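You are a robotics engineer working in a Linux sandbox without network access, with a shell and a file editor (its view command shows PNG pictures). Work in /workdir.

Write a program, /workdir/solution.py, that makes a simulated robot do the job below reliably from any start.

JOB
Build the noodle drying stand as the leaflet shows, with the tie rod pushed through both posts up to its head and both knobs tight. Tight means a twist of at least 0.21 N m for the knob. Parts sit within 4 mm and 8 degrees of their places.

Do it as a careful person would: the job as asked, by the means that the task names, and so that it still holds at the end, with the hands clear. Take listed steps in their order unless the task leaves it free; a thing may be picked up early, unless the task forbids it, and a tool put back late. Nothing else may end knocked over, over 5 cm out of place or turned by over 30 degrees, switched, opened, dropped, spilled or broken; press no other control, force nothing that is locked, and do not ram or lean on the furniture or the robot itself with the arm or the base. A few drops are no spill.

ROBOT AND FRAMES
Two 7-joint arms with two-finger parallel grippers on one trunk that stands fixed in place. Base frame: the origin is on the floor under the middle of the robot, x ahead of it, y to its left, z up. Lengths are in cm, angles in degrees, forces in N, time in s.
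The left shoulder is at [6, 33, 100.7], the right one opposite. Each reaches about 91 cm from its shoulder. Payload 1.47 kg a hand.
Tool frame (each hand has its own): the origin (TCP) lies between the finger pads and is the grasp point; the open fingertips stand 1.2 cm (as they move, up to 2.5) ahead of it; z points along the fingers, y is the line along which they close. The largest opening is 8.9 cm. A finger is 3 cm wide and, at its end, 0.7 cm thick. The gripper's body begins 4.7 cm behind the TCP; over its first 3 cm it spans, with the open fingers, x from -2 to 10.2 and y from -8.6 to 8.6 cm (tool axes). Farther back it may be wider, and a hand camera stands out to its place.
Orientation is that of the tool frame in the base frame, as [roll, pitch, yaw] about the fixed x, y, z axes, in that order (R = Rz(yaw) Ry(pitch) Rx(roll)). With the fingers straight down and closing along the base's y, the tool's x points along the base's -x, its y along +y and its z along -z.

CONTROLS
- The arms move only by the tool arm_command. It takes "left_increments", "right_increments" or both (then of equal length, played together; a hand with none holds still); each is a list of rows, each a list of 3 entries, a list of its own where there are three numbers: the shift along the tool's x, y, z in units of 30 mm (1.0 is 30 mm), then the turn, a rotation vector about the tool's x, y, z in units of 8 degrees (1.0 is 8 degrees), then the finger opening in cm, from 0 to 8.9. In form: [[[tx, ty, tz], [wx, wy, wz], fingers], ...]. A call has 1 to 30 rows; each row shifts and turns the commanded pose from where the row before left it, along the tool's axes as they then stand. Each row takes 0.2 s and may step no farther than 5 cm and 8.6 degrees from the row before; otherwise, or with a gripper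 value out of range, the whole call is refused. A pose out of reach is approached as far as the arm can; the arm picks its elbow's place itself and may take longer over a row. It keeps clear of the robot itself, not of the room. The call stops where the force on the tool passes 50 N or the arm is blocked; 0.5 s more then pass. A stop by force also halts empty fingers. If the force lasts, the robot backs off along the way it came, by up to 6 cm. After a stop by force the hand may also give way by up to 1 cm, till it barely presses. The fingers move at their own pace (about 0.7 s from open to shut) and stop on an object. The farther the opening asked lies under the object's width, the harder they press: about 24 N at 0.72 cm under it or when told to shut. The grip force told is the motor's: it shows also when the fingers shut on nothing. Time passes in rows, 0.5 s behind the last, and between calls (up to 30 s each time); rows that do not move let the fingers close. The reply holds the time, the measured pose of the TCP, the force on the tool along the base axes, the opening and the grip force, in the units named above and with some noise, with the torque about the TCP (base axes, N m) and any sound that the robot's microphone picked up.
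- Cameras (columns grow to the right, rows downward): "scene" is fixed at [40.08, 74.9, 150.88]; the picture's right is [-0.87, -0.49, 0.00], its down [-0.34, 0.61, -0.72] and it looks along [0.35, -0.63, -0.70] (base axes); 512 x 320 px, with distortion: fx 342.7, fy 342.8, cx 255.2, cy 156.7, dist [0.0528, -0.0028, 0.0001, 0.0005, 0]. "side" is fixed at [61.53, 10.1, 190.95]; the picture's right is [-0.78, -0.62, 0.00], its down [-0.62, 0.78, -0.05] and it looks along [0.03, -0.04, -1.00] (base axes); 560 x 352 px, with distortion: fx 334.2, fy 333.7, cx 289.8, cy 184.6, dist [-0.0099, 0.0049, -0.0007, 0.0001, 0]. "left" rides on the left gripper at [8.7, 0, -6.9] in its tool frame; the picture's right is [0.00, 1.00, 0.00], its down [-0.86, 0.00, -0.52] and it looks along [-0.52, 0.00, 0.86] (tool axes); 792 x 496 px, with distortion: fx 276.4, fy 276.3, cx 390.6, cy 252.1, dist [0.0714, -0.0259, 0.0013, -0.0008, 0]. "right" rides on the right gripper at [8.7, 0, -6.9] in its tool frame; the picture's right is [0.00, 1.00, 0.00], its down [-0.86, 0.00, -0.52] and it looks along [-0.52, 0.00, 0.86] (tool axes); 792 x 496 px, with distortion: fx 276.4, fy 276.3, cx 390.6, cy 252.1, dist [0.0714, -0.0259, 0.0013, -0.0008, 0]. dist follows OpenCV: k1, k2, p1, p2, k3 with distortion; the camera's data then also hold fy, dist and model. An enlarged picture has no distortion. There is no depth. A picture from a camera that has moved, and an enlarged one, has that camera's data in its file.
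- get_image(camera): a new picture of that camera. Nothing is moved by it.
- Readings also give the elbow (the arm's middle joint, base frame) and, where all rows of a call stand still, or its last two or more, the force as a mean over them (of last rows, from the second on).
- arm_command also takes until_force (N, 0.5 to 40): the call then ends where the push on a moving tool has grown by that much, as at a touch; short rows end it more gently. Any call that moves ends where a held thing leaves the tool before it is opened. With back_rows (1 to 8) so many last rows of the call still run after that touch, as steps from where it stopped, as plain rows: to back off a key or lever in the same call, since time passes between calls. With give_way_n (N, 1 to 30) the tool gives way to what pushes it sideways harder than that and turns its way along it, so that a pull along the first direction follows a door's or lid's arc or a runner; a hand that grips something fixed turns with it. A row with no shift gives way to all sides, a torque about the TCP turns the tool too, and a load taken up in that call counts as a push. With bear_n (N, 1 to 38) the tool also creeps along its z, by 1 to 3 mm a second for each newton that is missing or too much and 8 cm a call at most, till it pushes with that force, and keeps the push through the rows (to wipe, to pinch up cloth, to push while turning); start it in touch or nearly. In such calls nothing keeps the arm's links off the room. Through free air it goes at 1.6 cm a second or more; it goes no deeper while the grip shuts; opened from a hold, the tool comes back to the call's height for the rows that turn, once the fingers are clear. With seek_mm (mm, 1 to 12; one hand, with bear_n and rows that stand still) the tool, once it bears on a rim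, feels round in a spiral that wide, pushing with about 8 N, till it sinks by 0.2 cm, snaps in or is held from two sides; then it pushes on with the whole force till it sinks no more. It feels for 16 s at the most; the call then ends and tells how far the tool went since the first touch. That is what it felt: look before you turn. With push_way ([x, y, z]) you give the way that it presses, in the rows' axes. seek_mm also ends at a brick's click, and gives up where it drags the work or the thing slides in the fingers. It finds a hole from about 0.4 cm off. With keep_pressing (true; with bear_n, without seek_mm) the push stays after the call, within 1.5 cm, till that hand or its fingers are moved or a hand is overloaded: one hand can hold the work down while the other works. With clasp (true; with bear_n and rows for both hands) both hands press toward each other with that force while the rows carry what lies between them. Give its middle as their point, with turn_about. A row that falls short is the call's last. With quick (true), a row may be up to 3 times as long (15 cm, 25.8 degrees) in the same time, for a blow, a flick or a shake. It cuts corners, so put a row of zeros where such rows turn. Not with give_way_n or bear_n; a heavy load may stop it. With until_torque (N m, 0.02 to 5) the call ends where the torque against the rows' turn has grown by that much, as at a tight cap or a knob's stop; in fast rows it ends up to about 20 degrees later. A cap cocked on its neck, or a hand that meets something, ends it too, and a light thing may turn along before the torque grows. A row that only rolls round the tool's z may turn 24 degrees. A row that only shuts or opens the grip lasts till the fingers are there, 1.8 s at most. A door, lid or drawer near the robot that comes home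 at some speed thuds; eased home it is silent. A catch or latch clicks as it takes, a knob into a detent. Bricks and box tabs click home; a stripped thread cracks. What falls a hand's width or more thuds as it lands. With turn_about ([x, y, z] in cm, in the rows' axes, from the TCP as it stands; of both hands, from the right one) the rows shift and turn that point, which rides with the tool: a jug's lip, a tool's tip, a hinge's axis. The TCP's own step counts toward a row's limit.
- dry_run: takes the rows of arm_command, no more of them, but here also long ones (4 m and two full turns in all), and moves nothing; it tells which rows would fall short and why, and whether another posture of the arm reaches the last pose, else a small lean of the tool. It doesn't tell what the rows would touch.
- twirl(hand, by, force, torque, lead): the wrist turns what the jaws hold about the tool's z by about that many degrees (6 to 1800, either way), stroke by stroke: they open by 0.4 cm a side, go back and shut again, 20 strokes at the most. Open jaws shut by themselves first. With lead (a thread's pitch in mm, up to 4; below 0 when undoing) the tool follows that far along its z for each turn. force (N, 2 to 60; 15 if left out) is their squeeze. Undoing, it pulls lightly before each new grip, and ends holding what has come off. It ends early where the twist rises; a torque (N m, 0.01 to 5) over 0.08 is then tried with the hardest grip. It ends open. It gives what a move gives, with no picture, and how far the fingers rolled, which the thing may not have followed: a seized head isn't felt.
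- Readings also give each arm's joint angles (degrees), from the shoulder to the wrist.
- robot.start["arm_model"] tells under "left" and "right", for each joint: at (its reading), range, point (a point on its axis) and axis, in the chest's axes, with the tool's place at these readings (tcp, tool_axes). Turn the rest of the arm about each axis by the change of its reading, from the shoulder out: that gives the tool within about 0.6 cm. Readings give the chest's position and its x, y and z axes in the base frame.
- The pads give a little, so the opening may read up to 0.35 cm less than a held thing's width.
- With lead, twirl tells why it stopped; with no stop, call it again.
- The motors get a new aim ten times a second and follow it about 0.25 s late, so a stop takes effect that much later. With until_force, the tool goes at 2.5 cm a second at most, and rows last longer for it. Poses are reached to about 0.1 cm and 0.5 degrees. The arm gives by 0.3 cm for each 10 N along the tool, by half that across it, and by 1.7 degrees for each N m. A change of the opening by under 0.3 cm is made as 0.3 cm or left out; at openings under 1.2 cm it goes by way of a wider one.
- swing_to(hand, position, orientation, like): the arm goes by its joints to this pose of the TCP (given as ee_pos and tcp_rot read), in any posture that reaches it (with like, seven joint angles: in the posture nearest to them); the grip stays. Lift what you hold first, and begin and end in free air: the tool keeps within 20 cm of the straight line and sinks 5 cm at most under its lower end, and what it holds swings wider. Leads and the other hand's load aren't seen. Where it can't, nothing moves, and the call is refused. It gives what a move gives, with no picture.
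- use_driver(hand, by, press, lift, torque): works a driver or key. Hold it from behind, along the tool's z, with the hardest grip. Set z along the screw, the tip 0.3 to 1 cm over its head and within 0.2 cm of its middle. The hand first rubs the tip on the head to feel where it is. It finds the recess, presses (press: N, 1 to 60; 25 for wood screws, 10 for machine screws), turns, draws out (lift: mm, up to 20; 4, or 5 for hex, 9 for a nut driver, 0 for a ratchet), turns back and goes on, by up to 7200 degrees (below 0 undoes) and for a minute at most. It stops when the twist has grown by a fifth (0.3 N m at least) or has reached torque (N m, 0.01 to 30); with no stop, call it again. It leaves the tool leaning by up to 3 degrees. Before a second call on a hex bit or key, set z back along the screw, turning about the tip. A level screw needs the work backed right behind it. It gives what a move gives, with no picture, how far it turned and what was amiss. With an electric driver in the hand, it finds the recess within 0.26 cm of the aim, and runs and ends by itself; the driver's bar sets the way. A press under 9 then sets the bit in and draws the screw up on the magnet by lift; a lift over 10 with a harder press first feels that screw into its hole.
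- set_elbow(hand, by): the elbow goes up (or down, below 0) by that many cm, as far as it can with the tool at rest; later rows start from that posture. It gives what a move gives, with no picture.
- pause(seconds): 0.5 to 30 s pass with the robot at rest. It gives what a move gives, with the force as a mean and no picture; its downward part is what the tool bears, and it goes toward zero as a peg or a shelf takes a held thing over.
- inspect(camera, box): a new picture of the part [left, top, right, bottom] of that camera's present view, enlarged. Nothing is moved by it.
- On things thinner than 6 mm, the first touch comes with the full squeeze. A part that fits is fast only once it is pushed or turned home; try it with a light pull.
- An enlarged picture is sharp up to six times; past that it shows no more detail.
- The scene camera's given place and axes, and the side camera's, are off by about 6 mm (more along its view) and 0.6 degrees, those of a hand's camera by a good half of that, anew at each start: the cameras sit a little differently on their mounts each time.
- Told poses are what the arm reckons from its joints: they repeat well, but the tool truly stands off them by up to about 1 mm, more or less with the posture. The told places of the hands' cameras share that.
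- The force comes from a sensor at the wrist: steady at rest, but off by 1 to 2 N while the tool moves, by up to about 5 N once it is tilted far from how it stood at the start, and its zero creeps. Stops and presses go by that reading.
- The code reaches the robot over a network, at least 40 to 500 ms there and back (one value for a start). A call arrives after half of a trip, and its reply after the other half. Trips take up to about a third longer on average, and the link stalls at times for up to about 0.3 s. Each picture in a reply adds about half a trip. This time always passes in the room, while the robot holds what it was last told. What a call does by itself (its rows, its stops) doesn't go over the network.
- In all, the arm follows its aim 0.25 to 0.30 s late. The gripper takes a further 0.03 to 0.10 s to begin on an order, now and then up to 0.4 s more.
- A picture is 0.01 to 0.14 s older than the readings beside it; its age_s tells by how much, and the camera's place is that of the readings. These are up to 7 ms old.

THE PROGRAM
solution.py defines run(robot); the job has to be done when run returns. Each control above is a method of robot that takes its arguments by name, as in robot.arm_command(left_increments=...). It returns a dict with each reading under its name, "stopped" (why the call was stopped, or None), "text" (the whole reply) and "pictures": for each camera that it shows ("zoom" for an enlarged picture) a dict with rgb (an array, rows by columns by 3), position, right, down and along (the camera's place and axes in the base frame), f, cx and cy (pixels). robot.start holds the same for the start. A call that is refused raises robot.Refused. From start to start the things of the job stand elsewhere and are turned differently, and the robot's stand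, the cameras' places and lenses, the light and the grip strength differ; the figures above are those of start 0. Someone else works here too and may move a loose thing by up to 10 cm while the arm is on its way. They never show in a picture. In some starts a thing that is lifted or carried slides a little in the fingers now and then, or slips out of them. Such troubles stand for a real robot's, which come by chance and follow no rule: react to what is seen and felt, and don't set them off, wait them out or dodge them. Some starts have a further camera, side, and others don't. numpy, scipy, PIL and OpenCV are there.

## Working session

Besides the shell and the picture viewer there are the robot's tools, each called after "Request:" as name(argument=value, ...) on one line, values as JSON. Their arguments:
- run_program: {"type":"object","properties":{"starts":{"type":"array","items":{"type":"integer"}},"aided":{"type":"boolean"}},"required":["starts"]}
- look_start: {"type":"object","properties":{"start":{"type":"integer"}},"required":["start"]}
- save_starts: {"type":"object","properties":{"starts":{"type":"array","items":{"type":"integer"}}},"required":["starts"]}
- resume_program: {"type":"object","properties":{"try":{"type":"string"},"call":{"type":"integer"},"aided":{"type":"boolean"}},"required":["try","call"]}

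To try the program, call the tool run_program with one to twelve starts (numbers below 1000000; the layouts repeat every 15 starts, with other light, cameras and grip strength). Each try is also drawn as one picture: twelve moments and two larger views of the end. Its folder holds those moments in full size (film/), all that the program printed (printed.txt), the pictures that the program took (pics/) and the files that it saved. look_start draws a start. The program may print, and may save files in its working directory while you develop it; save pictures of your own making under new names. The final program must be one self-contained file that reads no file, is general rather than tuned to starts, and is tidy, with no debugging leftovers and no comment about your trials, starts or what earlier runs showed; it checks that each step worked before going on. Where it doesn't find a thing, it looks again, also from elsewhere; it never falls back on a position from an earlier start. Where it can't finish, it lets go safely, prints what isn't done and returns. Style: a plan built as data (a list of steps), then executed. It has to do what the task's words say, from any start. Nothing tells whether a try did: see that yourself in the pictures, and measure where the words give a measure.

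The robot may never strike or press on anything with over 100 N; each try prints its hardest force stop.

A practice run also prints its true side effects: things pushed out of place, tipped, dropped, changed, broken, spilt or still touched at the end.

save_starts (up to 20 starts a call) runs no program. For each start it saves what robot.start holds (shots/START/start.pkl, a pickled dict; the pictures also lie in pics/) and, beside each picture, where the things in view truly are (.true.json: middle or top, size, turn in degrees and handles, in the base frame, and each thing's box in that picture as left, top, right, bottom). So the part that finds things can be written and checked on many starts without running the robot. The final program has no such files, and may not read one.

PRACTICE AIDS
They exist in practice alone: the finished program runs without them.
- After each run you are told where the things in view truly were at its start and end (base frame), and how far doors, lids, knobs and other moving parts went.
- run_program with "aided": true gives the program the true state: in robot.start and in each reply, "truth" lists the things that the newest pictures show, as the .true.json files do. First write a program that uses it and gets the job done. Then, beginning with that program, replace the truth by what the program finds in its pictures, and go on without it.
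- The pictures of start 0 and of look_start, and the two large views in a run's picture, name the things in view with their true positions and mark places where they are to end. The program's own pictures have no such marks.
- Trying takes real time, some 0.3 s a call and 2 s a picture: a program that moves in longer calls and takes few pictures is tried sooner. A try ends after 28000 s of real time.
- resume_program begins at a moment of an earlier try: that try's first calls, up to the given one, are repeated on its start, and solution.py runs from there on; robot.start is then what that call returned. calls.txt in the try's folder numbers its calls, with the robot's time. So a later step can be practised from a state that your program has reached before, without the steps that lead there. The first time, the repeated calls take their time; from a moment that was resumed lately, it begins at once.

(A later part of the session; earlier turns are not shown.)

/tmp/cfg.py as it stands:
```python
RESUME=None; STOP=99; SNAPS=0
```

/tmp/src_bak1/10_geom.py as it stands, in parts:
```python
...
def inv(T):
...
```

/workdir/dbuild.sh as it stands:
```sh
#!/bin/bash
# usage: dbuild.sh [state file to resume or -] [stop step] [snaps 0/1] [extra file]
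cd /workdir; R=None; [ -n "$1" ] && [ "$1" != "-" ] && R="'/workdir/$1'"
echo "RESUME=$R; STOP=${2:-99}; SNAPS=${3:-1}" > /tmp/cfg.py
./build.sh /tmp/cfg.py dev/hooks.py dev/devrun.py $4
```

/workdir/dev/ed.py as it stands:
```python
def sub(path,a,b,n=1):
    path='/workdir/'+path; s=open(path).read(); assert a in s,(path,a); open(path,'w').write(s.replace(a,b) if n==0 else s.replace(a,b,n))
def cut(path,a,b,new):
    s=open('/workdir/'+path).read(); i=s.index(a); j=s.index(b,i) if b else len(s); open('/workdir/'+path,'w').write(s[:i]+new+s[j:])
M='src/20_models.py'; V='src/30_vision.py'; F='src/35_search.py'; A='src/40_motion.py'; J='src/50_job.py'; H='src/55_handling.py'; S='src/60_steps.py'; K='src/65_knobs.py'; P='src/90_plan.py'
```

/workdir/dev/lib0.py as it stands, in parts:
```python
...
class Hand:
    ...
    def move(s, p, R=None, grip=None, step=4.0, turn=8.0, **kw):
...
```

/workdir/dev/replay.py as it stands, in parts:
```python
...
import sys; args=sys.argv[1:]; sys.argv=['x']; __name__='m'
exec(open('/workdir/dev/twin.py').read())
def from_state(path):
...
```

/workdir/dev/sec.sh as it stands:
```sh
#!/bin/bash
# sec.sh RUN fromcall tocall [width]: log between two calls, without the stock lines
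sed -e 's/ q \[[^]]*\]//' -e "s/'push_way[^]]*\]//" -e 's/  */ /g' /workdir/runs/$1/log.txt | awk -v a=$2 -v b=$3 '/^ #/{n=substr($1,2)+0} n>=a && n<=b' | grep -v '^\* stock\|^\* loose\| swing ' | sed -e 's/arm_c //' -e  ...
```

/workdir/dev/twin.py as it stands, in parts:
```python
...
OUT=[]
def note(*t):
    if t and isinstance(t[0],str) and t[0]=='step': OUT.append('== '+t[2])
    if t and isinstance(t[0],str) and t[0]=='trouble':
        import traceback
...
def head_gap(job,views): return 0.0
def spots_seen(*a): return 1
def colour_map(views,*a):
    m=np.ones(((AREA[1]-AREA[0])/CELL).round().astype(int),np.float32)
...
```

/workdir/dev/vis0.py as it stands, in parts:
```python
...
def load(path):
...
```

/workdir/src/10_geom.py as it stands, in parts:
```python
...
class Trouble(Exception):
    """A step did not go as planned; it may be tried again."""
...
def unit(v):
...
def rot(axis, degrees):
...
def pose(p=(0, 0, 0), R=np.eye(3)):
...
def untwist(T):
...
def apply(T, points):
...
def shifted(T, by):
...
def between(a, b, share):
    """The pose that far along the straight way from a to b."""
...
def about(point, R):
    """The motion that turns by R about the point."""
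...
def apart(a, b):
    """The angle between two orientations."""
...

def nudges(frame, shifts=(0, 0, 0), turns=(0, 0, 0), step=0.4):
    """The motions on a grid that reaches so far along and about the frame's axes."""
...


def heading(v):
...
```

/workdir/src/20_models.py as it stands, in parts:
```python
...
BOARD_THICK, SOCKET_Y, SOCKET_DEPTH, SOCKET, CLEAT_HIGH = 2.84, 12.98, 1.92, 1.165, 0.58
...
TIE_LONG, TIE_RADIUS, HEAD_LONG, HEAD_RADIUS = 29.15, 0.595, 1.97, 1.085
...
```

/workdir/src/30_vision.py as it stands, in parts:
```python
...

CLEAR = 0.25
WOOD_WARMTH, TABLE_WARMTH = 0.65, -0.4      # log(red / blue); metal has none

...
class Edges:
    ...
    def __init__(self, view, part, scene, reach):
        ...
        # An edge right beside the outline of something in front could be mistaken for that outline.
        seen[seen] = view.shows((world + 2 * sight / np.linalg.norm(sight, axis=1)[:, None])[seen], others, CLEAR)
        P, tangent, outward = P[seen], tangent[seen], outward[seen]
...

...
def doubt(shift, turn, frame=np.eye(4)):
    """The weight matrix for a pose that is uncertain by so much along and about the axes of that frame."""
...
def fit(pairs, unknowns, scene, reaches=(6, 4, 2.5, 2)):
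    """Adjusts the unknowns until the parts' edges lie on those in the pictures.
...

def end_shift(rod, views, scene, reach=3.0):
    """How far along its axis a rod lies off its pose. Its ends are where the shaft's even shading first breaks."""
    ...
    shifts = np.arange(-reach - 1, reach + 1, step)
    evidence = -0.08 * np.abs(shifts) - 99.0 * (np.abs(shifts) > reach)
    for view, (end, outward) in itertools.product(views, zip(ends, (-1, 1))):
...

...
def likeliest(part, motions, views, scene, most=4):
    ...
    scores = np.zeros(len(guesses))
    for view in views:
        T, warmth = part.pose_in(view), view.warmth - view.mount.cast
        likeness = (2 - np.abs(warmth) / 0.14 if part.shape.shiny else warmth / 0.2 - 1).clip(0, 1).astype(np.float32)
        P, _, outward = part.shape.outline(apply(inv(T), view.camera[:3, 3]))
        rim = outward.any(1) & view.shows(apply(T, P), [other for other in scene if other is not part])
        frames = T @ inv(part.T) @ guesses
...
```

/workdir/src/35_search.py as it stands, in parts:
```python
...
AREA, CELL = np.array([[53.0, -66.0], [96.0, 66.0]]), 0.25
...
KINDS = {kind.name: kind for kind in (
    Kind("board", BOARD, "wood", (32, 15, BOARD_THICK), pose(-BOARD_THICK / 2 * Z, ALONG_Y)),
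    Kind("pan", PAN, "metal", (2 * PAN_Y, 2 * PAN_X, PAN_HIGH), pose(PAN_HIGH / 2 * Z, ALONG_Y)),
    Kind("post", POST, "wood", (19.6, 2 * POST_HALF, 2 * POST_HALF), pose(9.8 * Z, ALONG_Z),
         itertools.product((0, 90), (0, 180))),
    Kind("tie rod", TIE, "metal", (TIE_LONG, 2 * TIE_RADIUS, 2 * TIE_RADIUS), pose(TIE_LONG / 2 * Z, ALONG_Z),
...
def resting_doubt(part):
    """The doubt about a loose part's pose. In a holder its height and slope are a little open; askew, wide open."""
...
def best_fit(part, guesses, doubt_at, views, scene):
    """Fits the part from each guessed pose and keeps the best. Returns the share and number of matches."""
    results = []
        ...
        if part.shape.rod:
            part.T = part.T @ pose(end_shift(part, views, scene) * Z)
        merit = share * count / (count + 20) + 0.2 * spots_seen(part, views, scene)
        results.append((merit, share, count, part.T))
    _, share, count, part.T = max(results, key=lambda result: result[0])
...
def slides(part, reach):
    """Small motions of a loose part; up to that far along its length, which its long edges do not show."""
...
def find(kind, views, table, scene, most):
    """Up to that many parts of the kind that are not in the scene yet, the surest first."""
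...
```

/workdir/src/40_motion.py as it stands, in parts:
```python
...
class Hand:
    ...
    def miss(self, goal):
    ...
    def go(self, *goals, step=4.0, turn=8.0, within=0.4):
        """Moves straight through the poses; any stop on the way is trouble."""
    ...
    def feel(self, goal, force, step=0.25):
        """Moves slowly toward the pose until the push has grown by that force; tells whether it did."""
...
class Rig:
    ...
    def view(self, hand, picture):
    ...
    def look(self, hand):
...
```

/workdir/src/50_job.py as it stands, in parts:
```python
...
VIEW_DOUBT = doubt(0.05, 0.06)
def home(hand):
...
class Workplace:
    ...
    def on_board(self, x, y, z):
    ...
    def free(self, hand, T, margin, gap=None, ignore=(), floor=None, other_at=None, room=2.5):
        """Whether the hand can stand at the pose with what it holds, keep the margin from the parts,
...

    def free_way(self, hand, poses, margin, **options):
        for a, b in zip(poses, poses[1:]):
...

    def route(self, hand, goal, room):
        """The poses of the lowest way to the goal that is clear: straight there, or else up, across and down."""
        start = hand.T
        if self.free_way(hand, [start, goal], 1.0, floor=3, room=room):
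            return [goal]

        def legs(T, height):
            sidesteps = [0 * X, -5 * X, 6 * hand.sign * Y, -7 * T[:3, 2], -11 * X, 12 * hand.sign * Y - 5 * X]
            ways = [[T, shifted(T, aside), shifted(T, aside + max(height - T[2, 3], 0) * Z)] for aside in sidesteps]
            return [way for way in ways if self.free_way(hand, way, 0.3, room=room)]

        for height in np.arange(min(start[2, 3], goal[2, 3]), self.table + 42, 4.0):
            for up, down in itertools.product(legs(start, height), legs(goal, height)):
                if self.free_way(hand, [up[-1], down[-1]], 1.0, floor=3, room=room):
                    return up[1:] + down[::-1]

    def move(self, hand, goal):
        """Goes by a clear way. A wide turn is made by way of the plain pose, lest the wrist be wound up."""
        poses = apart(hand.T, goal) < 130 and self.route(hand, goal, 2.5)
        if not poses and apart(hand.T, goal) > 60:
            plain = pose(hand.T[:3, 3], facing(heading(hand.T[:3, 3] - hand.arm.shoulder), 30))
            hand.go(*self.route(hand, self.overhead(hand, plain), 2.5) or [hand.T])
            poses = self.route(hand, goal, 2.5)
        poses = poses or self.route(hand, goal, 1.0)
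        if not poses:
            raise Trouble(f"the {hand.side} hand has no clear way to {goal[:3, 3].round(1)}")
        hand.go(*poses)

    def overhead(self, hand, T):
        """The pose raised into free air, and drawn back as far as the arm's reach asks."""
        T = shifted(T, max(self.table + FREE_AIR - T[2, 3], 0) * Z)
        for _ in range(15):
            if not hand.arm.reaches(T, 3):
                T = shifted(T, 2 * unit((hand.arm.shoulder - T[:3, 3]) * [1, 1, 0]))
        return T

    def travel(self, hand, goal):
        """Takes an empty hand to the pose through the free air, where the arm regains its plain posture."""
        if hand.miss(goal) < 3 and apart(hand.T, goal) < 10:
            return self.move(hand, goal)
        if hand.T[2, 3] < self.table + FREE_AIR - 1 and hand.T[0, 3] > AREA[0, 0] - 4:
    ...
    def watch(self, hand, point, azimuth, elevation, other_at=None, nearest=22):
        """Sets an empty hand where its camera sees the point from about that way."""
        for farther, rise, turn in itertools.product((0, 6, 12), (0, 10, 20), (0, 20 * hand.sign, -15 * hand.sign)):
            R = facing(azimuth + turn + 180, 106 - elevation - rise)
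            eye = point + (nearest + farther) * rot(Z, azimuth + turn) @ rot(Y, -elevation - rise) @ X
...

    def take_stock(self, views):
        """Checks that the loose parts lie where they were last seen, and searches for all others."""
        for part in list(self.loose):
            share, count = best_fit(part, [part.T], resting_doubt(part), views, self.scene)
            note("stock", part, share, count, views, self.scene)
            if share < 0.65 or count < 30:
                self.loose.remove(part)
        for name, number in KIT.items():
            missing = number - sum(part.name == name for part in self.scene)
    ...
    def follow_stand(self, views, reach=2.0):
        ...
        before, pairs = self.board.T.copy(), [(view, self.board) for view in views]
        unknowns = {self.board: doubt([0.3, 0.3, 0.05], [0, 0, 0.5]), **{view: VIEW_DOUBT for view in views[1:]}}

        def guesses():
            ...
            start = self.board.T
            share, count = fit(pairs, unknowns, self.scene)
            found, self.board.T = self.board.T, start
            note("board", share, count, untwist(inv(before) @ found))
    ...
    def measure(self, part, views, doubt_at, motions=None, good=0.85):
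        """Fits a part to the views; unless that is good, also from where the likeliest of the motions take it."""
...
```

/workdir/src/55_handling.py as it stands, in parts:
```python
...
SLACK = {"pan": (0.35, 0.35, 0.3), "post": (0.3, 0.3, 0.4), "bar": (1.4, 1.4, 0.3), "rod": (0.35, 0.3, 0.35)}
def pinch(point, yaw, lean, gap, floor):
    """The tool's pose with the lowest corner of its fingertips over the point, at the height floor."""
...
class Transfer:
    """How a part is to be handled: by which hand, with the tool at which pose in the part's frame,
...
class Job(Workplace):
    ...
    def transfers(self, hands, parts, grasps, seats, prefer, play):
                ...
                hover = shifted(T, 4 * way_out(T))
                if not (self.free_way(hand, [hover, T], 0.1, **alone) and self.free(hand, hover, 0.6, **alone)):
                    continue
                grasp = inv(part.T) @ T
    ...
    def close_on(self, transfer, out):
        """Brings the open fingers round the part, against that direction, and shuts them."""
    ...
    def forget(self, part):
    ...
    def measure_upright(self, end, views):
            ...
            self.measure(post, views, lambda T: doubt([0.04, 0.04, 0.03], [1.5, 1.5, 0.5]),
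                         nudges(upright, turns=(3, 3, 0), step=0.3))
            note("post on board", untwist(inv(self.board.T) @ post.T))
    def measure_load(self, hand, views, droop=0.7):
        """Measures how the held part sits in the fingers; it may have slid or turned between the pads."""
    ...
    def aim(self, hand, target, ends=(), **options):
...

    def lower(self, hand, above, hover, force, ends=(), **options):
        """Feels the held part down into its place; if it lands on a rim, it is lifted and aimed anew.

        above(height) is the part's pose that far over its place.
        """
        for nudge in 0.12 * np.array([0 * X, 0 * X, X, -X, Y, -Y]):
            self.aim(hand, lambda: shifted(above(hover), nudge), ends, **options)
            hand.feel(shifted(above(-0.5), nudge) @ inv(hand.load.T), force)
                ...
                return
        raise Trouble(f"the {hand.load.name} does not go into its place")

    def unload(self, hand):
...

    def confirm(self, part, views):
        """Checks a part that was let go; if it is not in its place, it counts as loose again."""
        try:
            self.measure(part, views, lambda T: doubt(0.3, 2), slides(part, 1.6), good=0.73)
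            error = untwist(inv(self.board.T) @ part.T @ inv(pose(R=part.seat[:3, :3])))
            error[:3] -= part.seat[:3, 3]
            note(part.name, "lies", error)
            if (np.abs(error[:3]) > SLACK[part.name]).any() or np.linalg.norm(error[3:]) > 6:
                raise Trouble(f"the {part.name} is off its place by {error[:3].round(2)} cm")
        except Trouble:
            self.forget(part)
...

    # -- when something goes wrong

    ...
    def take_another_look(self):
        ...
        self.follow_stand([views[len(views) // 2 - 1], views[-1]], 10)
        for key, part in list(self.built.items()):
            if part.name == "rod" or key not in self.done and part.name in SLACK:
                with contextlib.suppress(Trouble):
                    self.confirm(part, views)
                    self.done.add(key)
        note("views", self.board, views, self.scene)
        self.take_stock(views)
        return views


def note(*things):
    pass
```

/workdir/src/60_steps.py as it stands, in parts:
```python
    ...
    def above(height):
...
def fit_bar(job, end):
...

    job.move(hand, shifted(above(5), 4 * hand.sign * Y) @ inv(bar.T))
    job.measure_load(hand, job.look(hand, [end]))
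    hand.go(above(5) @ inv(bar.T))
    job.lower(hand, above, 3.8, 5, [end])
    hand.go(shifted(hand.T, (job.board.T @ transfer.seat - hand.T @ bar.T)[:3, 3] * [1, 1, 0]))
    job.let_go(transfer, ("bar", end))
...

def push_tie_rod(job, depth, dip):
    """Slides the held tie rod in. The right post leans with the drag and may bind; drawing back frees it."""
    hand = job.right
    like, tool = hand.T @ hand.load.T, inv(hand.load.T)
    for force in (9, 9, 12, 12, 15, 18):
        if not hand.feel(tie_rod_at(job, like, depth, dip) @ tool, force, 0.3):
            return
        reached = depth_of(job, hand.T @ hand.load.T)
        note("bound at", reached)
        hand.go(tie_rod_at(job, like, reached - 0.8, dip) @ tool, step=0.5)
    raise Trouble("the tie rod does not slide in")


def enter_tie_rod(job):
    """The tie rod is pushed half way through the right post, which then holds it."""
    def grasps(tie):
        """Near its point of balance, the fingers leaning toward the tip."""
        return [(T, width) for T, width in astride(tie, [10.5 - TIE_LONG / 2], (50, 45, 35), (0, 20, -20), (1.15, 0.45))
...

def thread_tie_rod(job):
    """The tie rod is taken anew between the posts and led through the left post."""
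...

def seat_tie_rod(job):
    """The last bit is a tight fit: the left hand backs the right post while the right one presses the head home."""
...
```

```bash
cd /workdir && dev/sec.sh 034_start104 146 300 170 | grep -v '^\* board\|^\* found\|^\* views' | cut -c1-150 | awk '!/^ #/ || /until|gap 1.18/' | head -90
```

```text
 #146 328s r [64.38 5.64 88.51] f [1. 0.1 0.8] tq [-0.02 0.17 0.03] gap 1.96 12 {'until_force': 8} 
 #149 335s l [76.27 16.27 79.56] f [0.8 1.7 -1.3] tq [-0.31 0. -0.15] gap 0.0 12 {'until_force': 8} ["stopped in row 3 (left hand): F
===== tie rod through the left post from call 165 t 369
 #169 383s l [75.96 16.46 79.58] f [0.8 1.6 -1.] tq [-0.3 0. -0.12] gap 0.0 10 {'until_force': 3} ["stopped in row 10 (left hand): F
* tie rod 0.68 188 [-0.41 0.03 0.01 -0.7 4.86 -0.28] | est-true [0.35 3.51 -0.37] tie rod yaw -2.0 tilt 85
* tie [-0.43 -0.03 25.17 -0.78 5.19 0.]
 #176 397s r [69.61 6.25 83.71] f [0.7 0.1 1.] tq [-0.03 0.18 0.01] gap 2.77 6 {'until_force': 5} 
 #177 399s r [69.59 6.24 83.71] f [0.1 -0.1 1.6] tq [-0.13 0.18 -0.07] gap 1.18 1 
 #178 400s r [69.49 6.17 85.22] f [1. 0.3 0.3] tq [0.02 0.15 0.02] gap 1.18 1 
* post 0.77 170 [0.02 0.06 -0.01 0.21 -0.49 -1.] | est-true [0.01 -0.1 0.1] post yaw -93.0 tilt 0
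* post on board [0.02 13.04 -1.93 0.21 -0.49 -1.]
* tie rod 0.52 65 [0.86 -1.5 -0.26 -2.72 -1.58 -0.07] | est-true [1.19 3.25 -0.37] tie rod yaw -4.0 tilt 90
!!!!! trouble at call 180 the tie rod is not seen where it should be | measure:1082 < measure_load:1294 < aim:1303 < thread_tie_rod:1569 < carry_out:1
 #182 407s r [64.54 5.2 88.31] f [0.7 0.4 0.5] tq [-0.04 0.12 -0.02] gap 2.0 13 {'until_force': 8} 
 #185 413s l [76.22 16.38 79.55] f [0.7 1.8 -1.3] tq [-0.36 -0.01 -0.14] gap 0.0 12 {'until_force': 8} ["stopped in row 4 (left hand): F
===== tie rod through the left post from call 201 t 449
 #205 462s l [76.06 16.41 79.57] f [0.8 2. -1.2] tq [-0.37 0.01 -0.16] gap 0.0 10 {'until_force': 3} ["stopped in row 10 (left hand): F
* tie rod 0.69 188 [-0.22 -0.45 -0.83 -3.06 2.67 -0.54] | est-true [0.06 2.65 -0.15] tie rod yaw -2.0 tilt 85
* tie [-0.11 -0.38 24.26 -2.97 2.67 -0.]
 #212 475s r [68.95 5.31 84.1] f [0.9 -0.1 0.7] tq [-0.01 0.16 0.04] gap 2.81 6 {'until_force': 5} 
 #213 476s r [68.98 5.27 84.16] f [1.3 0. 0.9] tq [-0.05 0.18 0.05] gap 1.18 1 
 #214 478s r [69.54 5.26 84.8] f [1. -0.6 0.5] tq [-0.04 0.17 0.03] gap 1.18 2 
 #215 479s r [69.59 5.39 84.89] f [0.4 -2.5 0.3] tq [-0.05 0.13 -0.04] gap 1.18 1 {'until_force': 9} 
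 #216 480s r [69.68 5.87 85.2] f [0. -3.8 0.6] tq [-0.05 0.17 -0.09] gap 1.18 1 
* post 0.78 177 [-0.01 0.07 -0. 0.26 -0.32 -0.86] | est-true [0. -0.11 0.1] post yaw -93.0 tilt 0
* post on board [-0.01 13.05 -1.92 0.26 -0.32 -0.86]
* tie rod 0.59 91 [2.62 -3.29 -0.87 -6.63 -5.23 -0.01] | est-true [1.95 1.61 -0.92] tie rod yaw -5.0 tilt 89
!!!!! trouble at call 218 the tie rod is not seen where it should be | measure:1082 < measure_load:1294 < aim:1303 < thread_tie_rod:1569 < carry_out:1
 #220 487s r [64.54 5.14 88.24] f [1.3 0. 1.] tq [-0.02 0.22 0.03] gap 1.92 12 {'until_force': 8} 
 #223 494s l [76.28 16.37 79.56] f [0.7 1.9 -1.2] tq [-0.39 -0.02 -0.15] gap 0.0 12 {'until_force': 8} ["stopped in row 4 (left hand): F
===== tie rod through the left post from call 239 t 527
 #243 540s l [76.03 16.44 79.57] f [0.6 1.8 -1.4] tq [-0.38 -0.03 -0.12] gap 0.0 10 {'until_force': 3} ["stopped in row 10 (left hand): F
* tie rod 0.69 188 [-0.29 -0.52 -2.66 -3.33 2.82 0.01] | est-true [-0.05 0.16 0.06] tie rod yaw -2.0 tilt 84
* tie [-0.22 -0.55 22.2 -3.15 2.79 0.]
 #250 553s r [68.97 3.23 84.33] f [1.2 0. 0.9] tq [-0.02 0.22 0.02] gap 2.85 5 {'until_force': 5} 
 #251 554s r [68.92 3.2 84.33] f [1. -0.1 0.9] tq [-0.04 0.21 0.] gap 1.18 1 
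 #252 556s r [69.38 3.25 85.01] f [0.9 -0.5 0.3] tq [-0.01 0.22 -0.04] gap 1.18 2 
 #253 558s r [69.66 5.17 84.98] f [0.6 -3.3 0.4] tq [-0.05 0.21 -0.09] gap 1.18 8 {'until_force': 9} 
 #254 559s r [69.61 6.09 85.29] f [0.8 -3.4 0.3] tq [-0.08 0.24 -0.1] gap 1.18 1 
* post 0.81 180 [0.01 0.06 0. 0.16 -0.24 -0.63] | est-true [0.06 -0.07 0.1] post yaw -93.0 tilt 0
* post on board [0.01 13.04 -1.92 0.16 -0.24 -0.63]
* tie rod 0.66 75 [-0.25 -0.37 -0.04 -0.4 0.76 -0.01] | est-true [0.02 0.08 0.37] tie rod yaw -5.0 tilt 89
* aim error [-0.23 -0.45 -0.07 -0.57 0.82 0.15]
 #257 563s r [69.41 6.18 85.39] f [1.2 -3.3 1.] tq [-0.19 0.19 0.] gap 1.18 1 
 #258 566s r [69.69 7.83 85.32] f [0.7 -1.6 0.2] tq [-0.06 0.23 -0.02] gap 1.18 12 {'until_force': 9} ["stopped in row 10 (right hand): F
* bound at 26.70
 #259 567s r [69.34 7.15 85.48] f [1.8 1.3 2.1] tq [-0.28 0.21 0.1] gap 1.18 2 
 #260 569s r [69.63 7.81 85.24] f [1.5 -2.1 1.3] tq [-0.32 0.18 0.02] gap 1.18 9 {'until_force': 9} ["stopped in row 7 (right hand): F
* bound at 26.69
 #261 571s r [69.27 7.1 85.4] f [1.3 1.7 2.2] tq [-0.25 0.21 0.08] gap 1.18 2 
 #262 574s r [69.54 7.8 85.22] f [1.7 -2. 0.6] tq [-0.19 0.17 -0.02] gap 1.18 9 {'until_force': 12} ["stopped in row 8 (right hand): F
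* bound at 26.69
 #263 575s r [69.3 7.23 85.36] f [1.3 1.2 2.2] tq [-0.26 0.22 0.08] gap 1.18 2 
 #264 577s r [69.76 7.82 85.18] f [1.3 -2. 0.8] tq [-0.22 0.22 0.] gap 1.18 8 {'until_force': 12} ["stopped in row 8 (right hand): F
* bound at 26.70
 #265 579s r [69.33 7.22 85.33] f [1.4 1.4 1.4] tq [-0.18 0.18 0.05] gap 1.18 2 
 #266 581s r [69.85 7.83 85.19] f [0.7 -2.3 1.5] tq [-0.15 0.19 0.02] gap 1.18 8 {'until_force': 15} ["stopped in row 8 (right hand): F
* bound at 26.71
 #267 582s r [69.33 7.26 85.38] f [1.2 1.4 1.9] tq [-0.24 0.18 0.05] gap 1.18 2 
 #268 585s r [70.02 8.12 85.18] f [-3.3 -15.1 3.4] tq [-0.34 0.27 -0.17] gap 1.18 8 {'until_force': 18} 
 #269 586s r [70.07 8.25 85.19] f [0. -22.8 2.8] tq [-0.42 0.2 -0.4] gap 1.18 1 
===== tie rod up to its head from call 276 t 596
* post 0.88 277 [0.04 -0.03 -0.06 -0.21 0.01 0.21] | est-true [-0.03 0.06 0.04] post yaw -94.0 tilt 0
* post on board [0.04 -13.01 -1.98 -0.21 0.01 0.21]
* tie rod's head 0.65 94 [-0.35 0.04 -2.77 0.05 0.15 -0.] | est-true [-0.28 0.17 1.15] tie rod yaw -5.0 tilt 85
* head gap 2.77
 #286 620s l [68.42 -10.49 88.04] f [5.3 -0.4 -0.4] tq [0.07 0.16 -0.06] gap 3.59 7 {'until_force': 5} 
 #289 625s r [69.16 -19.33 84.28] f [1. -0.8 0.3] tq [-0.06 0.07 0.18] gap 0.0 20 {'until_force': 6} ["stopped in row 7 (right hand): F
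 #290 632s r [70.27 -16.3 84.2] f [-3.8 -33.5 5.3] tq [0.17 0. 0.23] gap 0.0 29 {'until_force': 36} 
!!!!! trouble at call 291 the right hand could not get to [68.9 -22.4 84.3] | go:779 < seat_tie_rod:1602 < carry_out:1862
 #292 637s r [68.29 -22.39 89.22] f [1.2 0.5 -0.2] tq [-0.03 0.07 0.15] gap 0.0 12 {'until_force': 8} 
 #296 648s l [62.68 -10.12 89.6] f [5.3 0.2 -0.7] tq [0.05 0.13 -0.14] gap 3.11 13 {'until_force': 8} 
```

```bash
cd /workdir && for s in 101 102 103 105 106; do echo "-- $s"; awk '/===== tie rod through the right/{p=1} /===== left bar/{p=0} p' runs/034_start$s/log.txt | grep -a '^\* tie rod\|bound\|head gap\|aim err\|until_force.: 36' | sed -e 's/ q \[[^]]*\]//' -e 's/  */ /g' -e 's/\[ /[/g' | tail -n +3 | cut -c1-130; done
```

```text
-- 101
* aim error [-0.12 0.16 -0.12 0.41 0.3 0.17]
* bound at 26.69
* bound at 27.66
* head gap 1.64
 #173 339s arm_c r [69.5 -15.53 84.18] f [-2.9 -25.3 6.2] tq [0.07 0.02 0.09] gap 0.0 28 {'until_force': 36} 
* head gap 0.09
-- 102
* head gap 1.32
 #174 382s arm_c r [70.1 -15.26 84.18] f [-2.3 -24.2 3.4] tq [0.1 0.02 0.11] gap 0.0 28 {'until_force': 36} 
* head gap 0.07
-- 103
* aim error [-0.35 -0.27 -0.05 -0.18 1.14 0.04]
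* bound at 26.60
* bound at 26.96
* head gap 1.90
 #174 354s arm_c r [70.03 -15.23 84.25] f [-0.2 -26.7 5.1] tq [0.1 0.08 0.13] gap 0.0 29 {'until_force': 36} 
* head gap 0.08
-- 105
* head gap 1.22
 #168 370s arm_c r [72.57 -14.82 84.3 ] f [2.3 -23.6 3.4] tq [0.14 0.01 -0.02] gap 0.0 29 {'until_force': 36} 
* head gap 0.04
-- 106
* head gap 1.28
 #207 422s arm_c r [72.02 -18.57 84.23] f [0. -24.7 2.6] tq [0.18 -0.03 -0.13] gap 0.0 29 {'until_force': 36} 
* head gap 0.07
```

```bash
cd /workdir && for s in 101 102 103 105 106; do echo "-- $s"; awk '/===== tie rod through the left/{p=1} /===== tie rod up/{p=0} p' runs/034_start$s/log.txt | grep -a 'measure tie\|measure post\|bound\|aim err\|gap 1.1.*until_force.: [19]' | sed -e 's/ q \[[^]]*\]//' -e 's/  */ /g' -e 's/\[ /[/g' -e 's/measure //' -e 's/tq \[[^]]*\]//'| cut -c1-140; done
```

```text
-- 101
* tie rod 0.74 146 [2.19 0.26 -0. 0.94 -8.52 0.3 ] | est-true [0.19 0.47 0.06] tie rod yaw -6.0 tilt 97
 #142 282s arm_c r [68.68 4.84 84.72] f [0.3 -4.1 0.7]  gap 1.15 29 {'until_force': 9} 
* post 0.91 185 [0.02 -0.01 0. -0.03 -0.23 0.68] | est-true [-0.02 0. 0.05] post yaw -93.0 tilt 0
* tie rod 0.85 78 [-0.41 0.39 -0.35 1.31 1.38 -0. ] | est-true [0.03 0.05 0.05] tie rod yaw -4.0 tilt 89
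* aim error [-0.24 0.28 -0.33 1.23 1.37 0.03]
* post 0.88 186 [0.01 -0. 0. -0.01 -0.18 0.62] | est-true [-0. 0.02 0.06] post yaw -93.0 tilt 0
* tie rod 0.79 82 [-0.01 -0.07 -0. 0.01 0.07 -0.01] | est-true [-0.06 0.08 0.05] tie rod yaw -3.0 tilt 90
* aim error [-0.12 0.16 -0.12 0.41 0.3 0.17]
 #150 290s arm_c r [68.47 7.83 85.32] f [-1.3 -2.4 1.4]  gap 1.15 12 {'until_force': 9} ["stopped in row 10 (right hand): the force on the t
* bound at 26.69
 #152 294s arm_c r [68.63 8.79 85.33] f [-0.3 -0.9 1.2]  gap 1.15 9 {'until_force': 9} ["stopped in row 9 (right hand): the force on the too
* bound at 27.66
 #154 297s arm_c r [68.38 9.22 85.33] f [-0.2 -4.2 0.7]  gap 1.15 6 {'until_force': 12} 
-- 102
* tie rod 0.81 135 [2.15 -0.06 -0.34 -0.28 -8.42 0.01] | est-true [0.17 0.09 -0.1 ] tie rod yaw -2.0 tilt 98
* post 0.90 217 [0.01 0.01 -0. 0.08 -0.1 -0.27] | est-true [-0.08 0.08 -0.01] post yaw -90.0 tilt 0
* tie rod 0.89 91 [-0.63 0.24 -0.03 0.63 1.42 -0.01] | est-true [0.11 0.07 0.13] tie rod yaw -1.0 tilt 89
* aim error [-0.53 0.05 -0.12 0.47 1.47 -0.11]
-- 103
* tie rod 0.79 143 [2.17 0.41 -0.85 1.35 -8.04 -0.18] | est-true [0.07 -0.01 -0.05] tie rod yaw -3.0 tilt 97
 #144 297s arm_c r [68.18 5.18 84.78] f [0. -4.8 0.3]  gap 1.16 28 {'until_force': 9} 
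* post 0.93 189 [0.01 -0. -0. 0.03 -0.25 0.41] | est-true [-0.01 -0.06 0.01] post yaw -90.0 tilt 0
* tie rod 0.85 87 [-0.45 -0.12 0.01 0.01 1.15 -0.01] | est-true [0.11 -0.05 0.14] tie rod yaw 0.0 tilt 90
* aim error [-0.35 -0.27 -0.05 -0.18 1.14 0.04]
 #149 303s arm_c r [68.06 7.68 85.24] f [-0.4 -2.5 0.8]  gap 1.16 12 {'until_force': 9} ["stopped in row 10 (right hand): the force on the t
* bound at 26.60
 #151 307s arm_c r [68.02 8.04 85.2 ] f [0.2 -1.3 0.7]  gap 1.16 9 {'until_force': 9} ["stopped in row 9 (right hand): the force on the tool
* bound at 26.96
 #153 310s arm_c r [68.11 8.7 85.27] f [-1.7 -9.9 2.9]  gap 1.16 8 {'until_force': 12} 
-- 105
* tie rod 0.77 113 [1.82 0.22 -0.56 1.08 -7.32 -0.53] | est-true [-0.06 0.07 -0.08] tie rod yaw 1.0 tilt 97
* post 0.87 196 [0. -0.01 0. 0.01 0.02 0.03] | est-true [-0.11 -0.08 -0.04] post yaw -87.0 tilt 0
* tie rod 0.92 78 [0.06 -0.08 -0.02 -0.15 -0.14 -0. ] | est-true [-0.03 0.01 -0.18] tie rod yaw 3.0 tilt 90
* aim error [0.06 -0.1 -0.03 -0.16 0.12 0.12]
-- 106
* tie rod 0.79 131 [1.83 0.65 -0.21 2.48 -7.18 -0.45] | est-true [0.13 0.31 0.07] tie rod yaw -2.0 tilt 97
 #182 373s arm_c r [69.75 2.04 84.77] f [-1.6 -3.8 1.5]  gap 1.15 29 {'until_force': 9} 
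* post 0.98 207 [0.02 -0.01 -0. -0.14 0.16 0.07] | est-true [0.02 0.02 0.07] post yaw -88.0 tilt 0
* tie rod 0.87 85 [-0.16 0.08 -0.24 0.19 0.25 -0. ] | est-true [0.1 0.02 0.02] tie rod yaw 2.0 tilt 90
* aim error [-0.11 0.03 -0.25 0.16 0.58 0.26]
 #187 379s arm_c r [69.44 6.52 85.19] f [-1.1 -3.6 1.3]  gap 1.15 12 {'until_force': 9} 
```

```bash
cd /workdir && python3 - <<'E'
import sys; sys.path.insert(0,'dev')
from ed import *
sub(V,"CLEAR = 0.25\n","")
sub(V,"others, CLEAR)","others, 0.25)")
sub(V,"def end_shift(rod, views, scene, reach=3.0):","def end_shift(rod, views, scene, reach):")
sub(V,"evidence = -0.08 * np.abs(shifts) - 99.0","evidence = -0.24 * np.abs(shifts) / max(reach, 2) - 99.0")
sub(F,"""            part.T = part.T @ pose(end_shift(part, views, scene) * Z)
        merit = share * count / (count + 20) + 0.2 * spots_seen(part, views, scene)
""","""            reach = min(6 * np.sqrt(inv(doubt_at(guess))[2, 2]), 3)
            part.T = part.T @ pose(end_shift(part, views, scene, reach) * Z)
        merit = share * count / (count + 20) + 0.2 * spots_seen(part, views, scene) + 0.02 * (not results)
""")
sub(F,'''keeps the best. Returns the share and number of matches."""''','''keeps the best, or the first of equals.
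    Returns the share and number of matches."""''')
cut(J,"    def route(self, hand, goal, room):","    def move(self, hand, goal):",'''    def route(self, hand, goal, room):
        """The poses of the shortest clear way to the goal: straight there, or else aside, up, across, down and back.
        What is held stays over the table."""
        ends = hand.T, goal
        middle = hand.load.T @ KINDS[hand.load.name].spine[:, 3] if hand.load else None
        edge = hand.load and min(ends[0][0] @ middle, ends[1][0] @ middle, AREA[0, 0] + 6) - 1

        def clear(a, b):
            """The margins shrink toward the way's ends, which may lie in tight places."""
            for T in steps_between(a, b):
                away = min(np.linalg.norm((T - end)[:3, 3]) + apart(T, end) / 5 for end in ends)
                if hand.load and T[0] @ middle < edge or not self.free(
                        hand, T, min(0.2 + away / 6, 0.4 * room), floor=min(0.2 + away / 2, 3), room=room):
                    return False
            return True

        sidesteps = [[0 * X] + [far * way for far in (6, 12) for way in (Y, -Y, X, -X, -T[:3, 2], hand.sign * Y - X / 2)]
                     for T in ends]
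        heights = np.arange(min(T[2, 3] for T in ends), self.table + 42, 4.0)

        @functools.cache
        def corner(end, sidestep, level):
            T = shifted(ends[end], sidesteps[end][sidestep])
            return shifted(T, max(heights[level] - T[2, 3], 0) * Z) if level >= 0 else T

        @functools.cache
        def reached(end, sidestep, level):
            return clear(ends[end], corner(end, sidestep, -1)) if level < 0 else reached(end, sidestep, level - 1) \\
                and clear(corner(end, sidestep, level - 1), corner(end, sidestep, level))

        def poses(out, back, level):
            return [corner(0, out, -1), corner(0, out, level), corner(1, back, level), corner(1, back, -1), goal]

        def length(way):
            return np.linalg.norm(np.diff([T[:3, 3] for T in [hand.T] + poses(*way)], axis=0), axis=1).sum()

        if clear(*ends):
            return [goal]
        for out, back, level in sorted(np.ndindex(len(sidesteps[0]), len(sidesteps[1]), len(heights)), key=length):
            if reached(0, out, level) and reached(1, back, level) and clear(*poses(out, back, level)[1:3]):
                return poses(out, back, level)

''')
cut(J,"    def free_way(self","    def route(self","")
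sub(J,"        hand.go(*poses)\n","        hand.go(*np.repeat(poses, 2, axis=0)[:-1])      # with a halt at each corner\n")
sub('src/10_geom.py',"def nudges(",'''def steps_between(a, b):
    """Poses on the straight way from a to b, close enough together to miss no obstacle; the middle ones first."""
    n = int(np.ceil(max(np.linalg.norm((a - b)[:3, 3]) / 1.5, apart(a, b) / 5) - 1e-6))
    return (between(a, b, i / n) for i in sorted(range(1, n + 1), key=lambda i: -(i & -i)))


def nudges(''')
sub(H,"""                if not (self.free_way(hand, [hover, T], 0.1, **alone) and self.free(hand, hover, 0.6, **alone)):
""","""                if not (all(self.free(hand, step, 0.1, **alone) for step in steps_between(hover, T))
                        and self.free(hand, hover, 0.6, **alone)):
""")
sub(J,"""        for farther, rise, turn in itertools.product((0, 6, 12), (0, 10, 20), (0, 20 * hand.sign, -15 * hand.sign)):
""","""        ways = itertools.product((0, 6, 12), (0, 10, 20, 35), hand.sign * np.array([0, 20, -15, 35, -30, 50]))
        for farther, rise, turn in sorted(ways, key=lambda way: np.abs(way).max() > 20):
""")
sub(J,"""        unknowns = {self.board: doubt([0.3, 0.3, 0.05], [0, 0, 0.5]), **{view: VIEW_DOUBT for view in views[1:]}}
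""","""        unknowns = {self.board: doubt([0.3, 0.3, 0.05], [0, 0, 0.5])}
""")
sub(J,"""            share, count = fit(pairs, unknowns, self.scene)
            found,""","""            for view in views:
                view.T = np.eye(4)
            fit(pairs, unknowns, self.scene, (6, 4, 2.5))
            share, count = fit(pairs, {**unknowns, **{view: VIEW_DOUBT for view in views[1:]}}, self.scene, (2, 2))
            found,""")
sub(H,"""                         nudges(upright, turns=(3, 3, 0), step=0.3))""","""                         nudges(upright, turns=(3, 3, 0), step=0.3), 0.7)""")
cut(H,"    def confirm(self, part, views):","    # -- when something goes wrong",'''    def confirm(self, part, views):
        """Checks that a part that was let go sits in its place."""
        self.measure(part, views, lambda T: doubt(0.3, 2), slides(part, 1.6), good=0.73)
        error = untwist(inv(self.board.T) @ part.T @ inv(pose(R=part.seat[:3, :3])))
        error[:3] -= part.seat[:3, 3]
        note(part.name, "lies", error)
        if (np.abs(error[:3]) > SLACK[part.name]).any() or np.linalg.norm(error[3:]) > 6:
            raise Trouble(f"the {part.name} is off its place by {error[:3].round(2)} cm")

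''')
cut(H,"        for key, part in list(self.built.items()):\n            if part.name == \"rod\" or","\n\ndef note",'''        for key, part in list(self.built.items()):
            if part.name == "rod" or key not in self.done and part.name in SLACK:
                try:
                    self.confirm(part, views)
                    self.done.add(key)
                except Trouble:
                    self.unbuild(part)
                    self.loose.append(part)
        note("views", self.board, views, self.scene)
        self.take_stock(views)
        for part in list(self.built.values())[-1:]:
            if part.name not in SLACK and not self.still_there(part, views):
                for fallen in find(KINDS[part.name], views, self.table, self.scene, 1):
                    self.unbuild(part)
                    self.loose.append(fallen)
        return views

    def unbuild(self, part):
        self.forget(part)
        self.done.discard(part.key)
        part.key = None
''')
sub(J,"""        for part in list(self.loose):
            share, count = best_fit(part, [part.T], resting_doubt(part), views, self.scene)
            note("stock", part, share, count, views, self.scene)
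            if share < 0.65 or count < 30:
                self.loose.remove(part)
""","""        for part in list(self.loose):
            if not self.still_there(part, views):
                self.loose.remove(part)
""")
sub(J,"    def take_stock(self, views):",'''    def still_there(self, part, views):
        before = part.T
        share, count = best_fit(part, [before], resting_doubt(part), views, self.scene)
        note("stock", part, share, count, views, self.scene)
        if part.key:
            part.T = before
        return share > 0.65 and count >= 30

    def take_stock(self, views):''')
# bars: the post is sighted from beside before each try
sub(H,'''    def lower(self, hand, above, hover, force, ends=(), **options):
        """Feels the held part down into its place; if it lands on a rim, it is lifted and aimed anew.

        above(height) is the part's pose that far over its place.
        """
        for nudge in 0.12 * np.array([0 * X, 0 * X, X, -X, Y, -Y]):
''','''    def lower(self, hand, above, hover, force, ends=(), prepare=lambda: None, **options):
        """Feels the held part down into its place; if it lands on a rim, it is lifted and aimed anew.

        above(height) is the part's pose that far over its place. prepare() is called before each try.
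        """
        for nudge in 0.12 * np.array([0 * X, 0 * X, X, -X, Y, -Y]):
            prepare()
''')
sub(H,"""                return
        raise Trouble(f"the {hand.load.name} does not go into its place")""","""                return
            hand.go(shifted(hand.T, max(hover + 0.3 - height, 0.3) * Z))
        raise Trouble(f"the {hand.load.name} does not go into its place")""")
sub(S,"""    job.move(hand, shifted(above(5), 4 * hand.sign * Y) @ inv(bar.T))
    job.measure_load(hand, job.look(hand, [end]))
    hand.go(above(5) @ inv(bar.T))
    job.lower(hand, above, 3.8, 5, [end])
""","""    def sight_post():
        \"\"\"From beside it, since the bar hides the post's top.\"\"\"
        job.move(hand, shifted(above(5), 4 * hand.sign * Y) @ inv(bar.T))
        job.measure_load(hand, job.look(hand, [end]))
        hand.go(above(5) @ inv(bar.T))

    job.lower(hand, above, 3.8, 5, prepare=sight_post)
""")
cut(S,"def push_tie_rod(","def enter_tie_rod",'''def push_tie_rod(job, depth, dip):
    """Slides the held tie rod in. The posts lean with the drag and may bind, which drawing back undoes;
    if it stops twice at one depth, its tip is tried higher and lower."""
    hand, tilts, tilt, farthest = job.right, iter((-0.3, 0.3, -0.6, 0.6, -0.9, 0.9, 0, 0)), 0, -np.inf
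    like, tool = hand.T @ hand.load.T, inv(hand.load.T)
    for force in (9, 9, 11, 11, 12, 12, 12, 12, 15):
        if not hand.feel(tie_rod_at(job, like, depth, dip + tilt) @ tool, force, 0.3):
            return
        reached = depth_of(job, hand.T @ hand.load.T)
        note("bound at", reached, tilt)
        ways = [tie_rod_at(job, like, reached - 0.9, dip + tilt) @ tool]
        tilt, farthest = next(tilts) if reached < farthest + 0.2 else tilt, max(farthest, reached)
        hand.go(*ways, tie_rod_at(job, like, reached - 0.9, dip + tilt) @ tool, step=0.5)
    raise Trouble("the tie rod does not slide in")


''')
cut(S,"def thread_tie_rod(","def seat_tie_rod",'''def is_threaded(job):
    """Measures how the tie rod hangs in the right post, and tells whether it passes through the left one too."""
    tie, pivot = job.built["tie rod"], job.on_board(0, -SOCKET_Y, HOLE_HEIGHT)[:3, 3]
    job.measure(tie, job.look(job.right), lambda T: doubt([0.1, 0.1, 0.2], 3, pose(apply(inv(T), pivot))),
                nudges(pose(pivot), turns=(9, 0, 3), step=0.25), 0.7)
    hole = apply(inv(tie.T), hole_in(job.built["post", 1], -1))
    note("tie", untwist(inv(tie_rod_at(job, tie.T, 0)) @ tie.T), "hole", hole)
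    return np.hypot(*hole[:2]) < 0.8 and hole[2] < TIE_LONG - 1.2


def thread_tie_rod(job):
    """The tie rod is taken anew between the posts and led through the left post."""
    hand, tie, span = job.right, job.built["tie rod"], 2 * SOCKET_Y
    if job.left.miss(home(job.left)) < 1:
        hold_board(job)
    way, point = tie.T[:3, 2], apply(tie.T, (TIE_LONG - max(7.8, depth_of(job, tie.T) - 18)) * Z)
    T = about(point, rot(way, -58)) @ pinch(point, heading(way), 12, 1.2, point[2] - 1.2)
    transfer = Transfer(hand, tie, inv(tie.T) @ T, None, 2 * TIE_RADIUS, 0.8)
    hand.opening = transfer.opening
    back = unit(-T[:3, 2] + way * (way @ T[:3, 2]))
    job.travel(hand, shifted(T, 6 * back))
    if not is_threaded(job):
        job.close_on(transfer, back)
        like, depth = hand.T @ tie.T, depth_of(job, hand.T @ tie.T)

        def entered(depth, dip=0):
            return tie_rod_at(job, like, depth, dip)

        hand.go(like @ pose(min(span - 1.5 - depth, 0) * Z) @ inv(tie.T), step=0.5)
        hand.go(entered(min(depth, span - 1.5), 1) @ inv(tie.T), step=0.5, turn=2)
        push_tie_rod(job, span - 1.5, 1)
        job.aim(hand, lambda: entered(span - 0.9), [1])
        push_tie_rod(job, TIE_LONG - 0.7, 0)
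        hand.go(shifted(hand.command, -0.3 * entered(0)[:3, 2]), within=0.15)
        job.let_go(transfer, "tie rod", 6 * back)
        if not is_threaded(job):
            raise Trouble("the tie rod has missed the left post")
    job.left.go(shifted(job.left.T, 3 * Z))


''')
sub('dev/twin.py',"def spots_seen(*a): return 1","def spots_seen(*a): return 1\nWorkplace.still_there=lambda *a:True")
E
cat src/*.py > /tmp/all.py; python3 -m pyflakes /tmp/all.py 2>&1 | head; awk 'length>120{print FILENAME": "FNR}' src/*.py
(python3 dev/twin.py "[0,4,8]" > /tmp/s1.txt 2>&1 & (python3 dev/replay.py runs/034_start101/state_350.pkl 1 v; python3 dev/replay.py runs/034_start105/state_241.pkl 99; python3 dev/replay.py runs/034_start106/state_251.pkl 99 )> /tmp/s2.txt 2>&1; wait); cat /tmp/s1.txt /tmp/s2.txt
```

```text
python3.13: No module named pyflakes
src/50_job.py: 81
0 done 23s

4 done 23s
== right post    pick right post at [ 67.4 -17.6  76.9] z[ 0.  0. -1.] y[ 0. -1.  0.] play 0.20
8 done 21s

 FAILED 1s
== right knob on its stud
   pick right knob at [55.4 -6.3 77.3] z[ 0.3  0.2 -0.9] y[ 0.5 -0.9 -0. ] play 0.55
      carry knob [56.1 -5.9 78.1]
      carry knob [56.1  0.1 78.1] [56.1  0.1 78.1] [56.1  0.1 90.1] [56.1  0.1 90.1] [ 69.4 -10.  100. ] [ 69.4 -10.  100. ] [ 69.4 -10.  100. ] [ 69.4 -10.  100. ] [ 69.4 -10.  100. ]
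      carry knob [ 69.4 -10.   98.1]
      carry knob [ 69.4 -10.   98.1]
 done 15s

 done 14s
```

```bash
cd /workdir && python3 - <<'E'
import sys; sys.path.insert(0,'dev')
from ed import *
sub(S,"hole[2] < TIE_LONG - 1.2","hole[2] < TIE_LONG - 0.5")
sub(J,"""        sidesteps = [[0 * X] + [far * way for far in (6, 12) for way in (Y, -Y, X, -X, -T[:3, 2], hand.sign * Y - X / 2)]
                     for T in ends]
""","""        sidesteps = [[0 * X] + [far * way for far in (6, 12) for way in (Y, -Y, X, -X, -T[:3, 2], outward - X / 2)]
                     for T in ends]
""")
sub(J,"        ends = hand.T, goal\n","        ends, outward = (hand.T, goal), hand.sign * Y\n")
E
awk 'length>120{print FILENAME": "FNR}' src/*.py; python3 dev/replay.py runs/034_start101/state_350.pkl 1; ./dbuild.sh - 99 0
```

```text
 FAILED 1s
```

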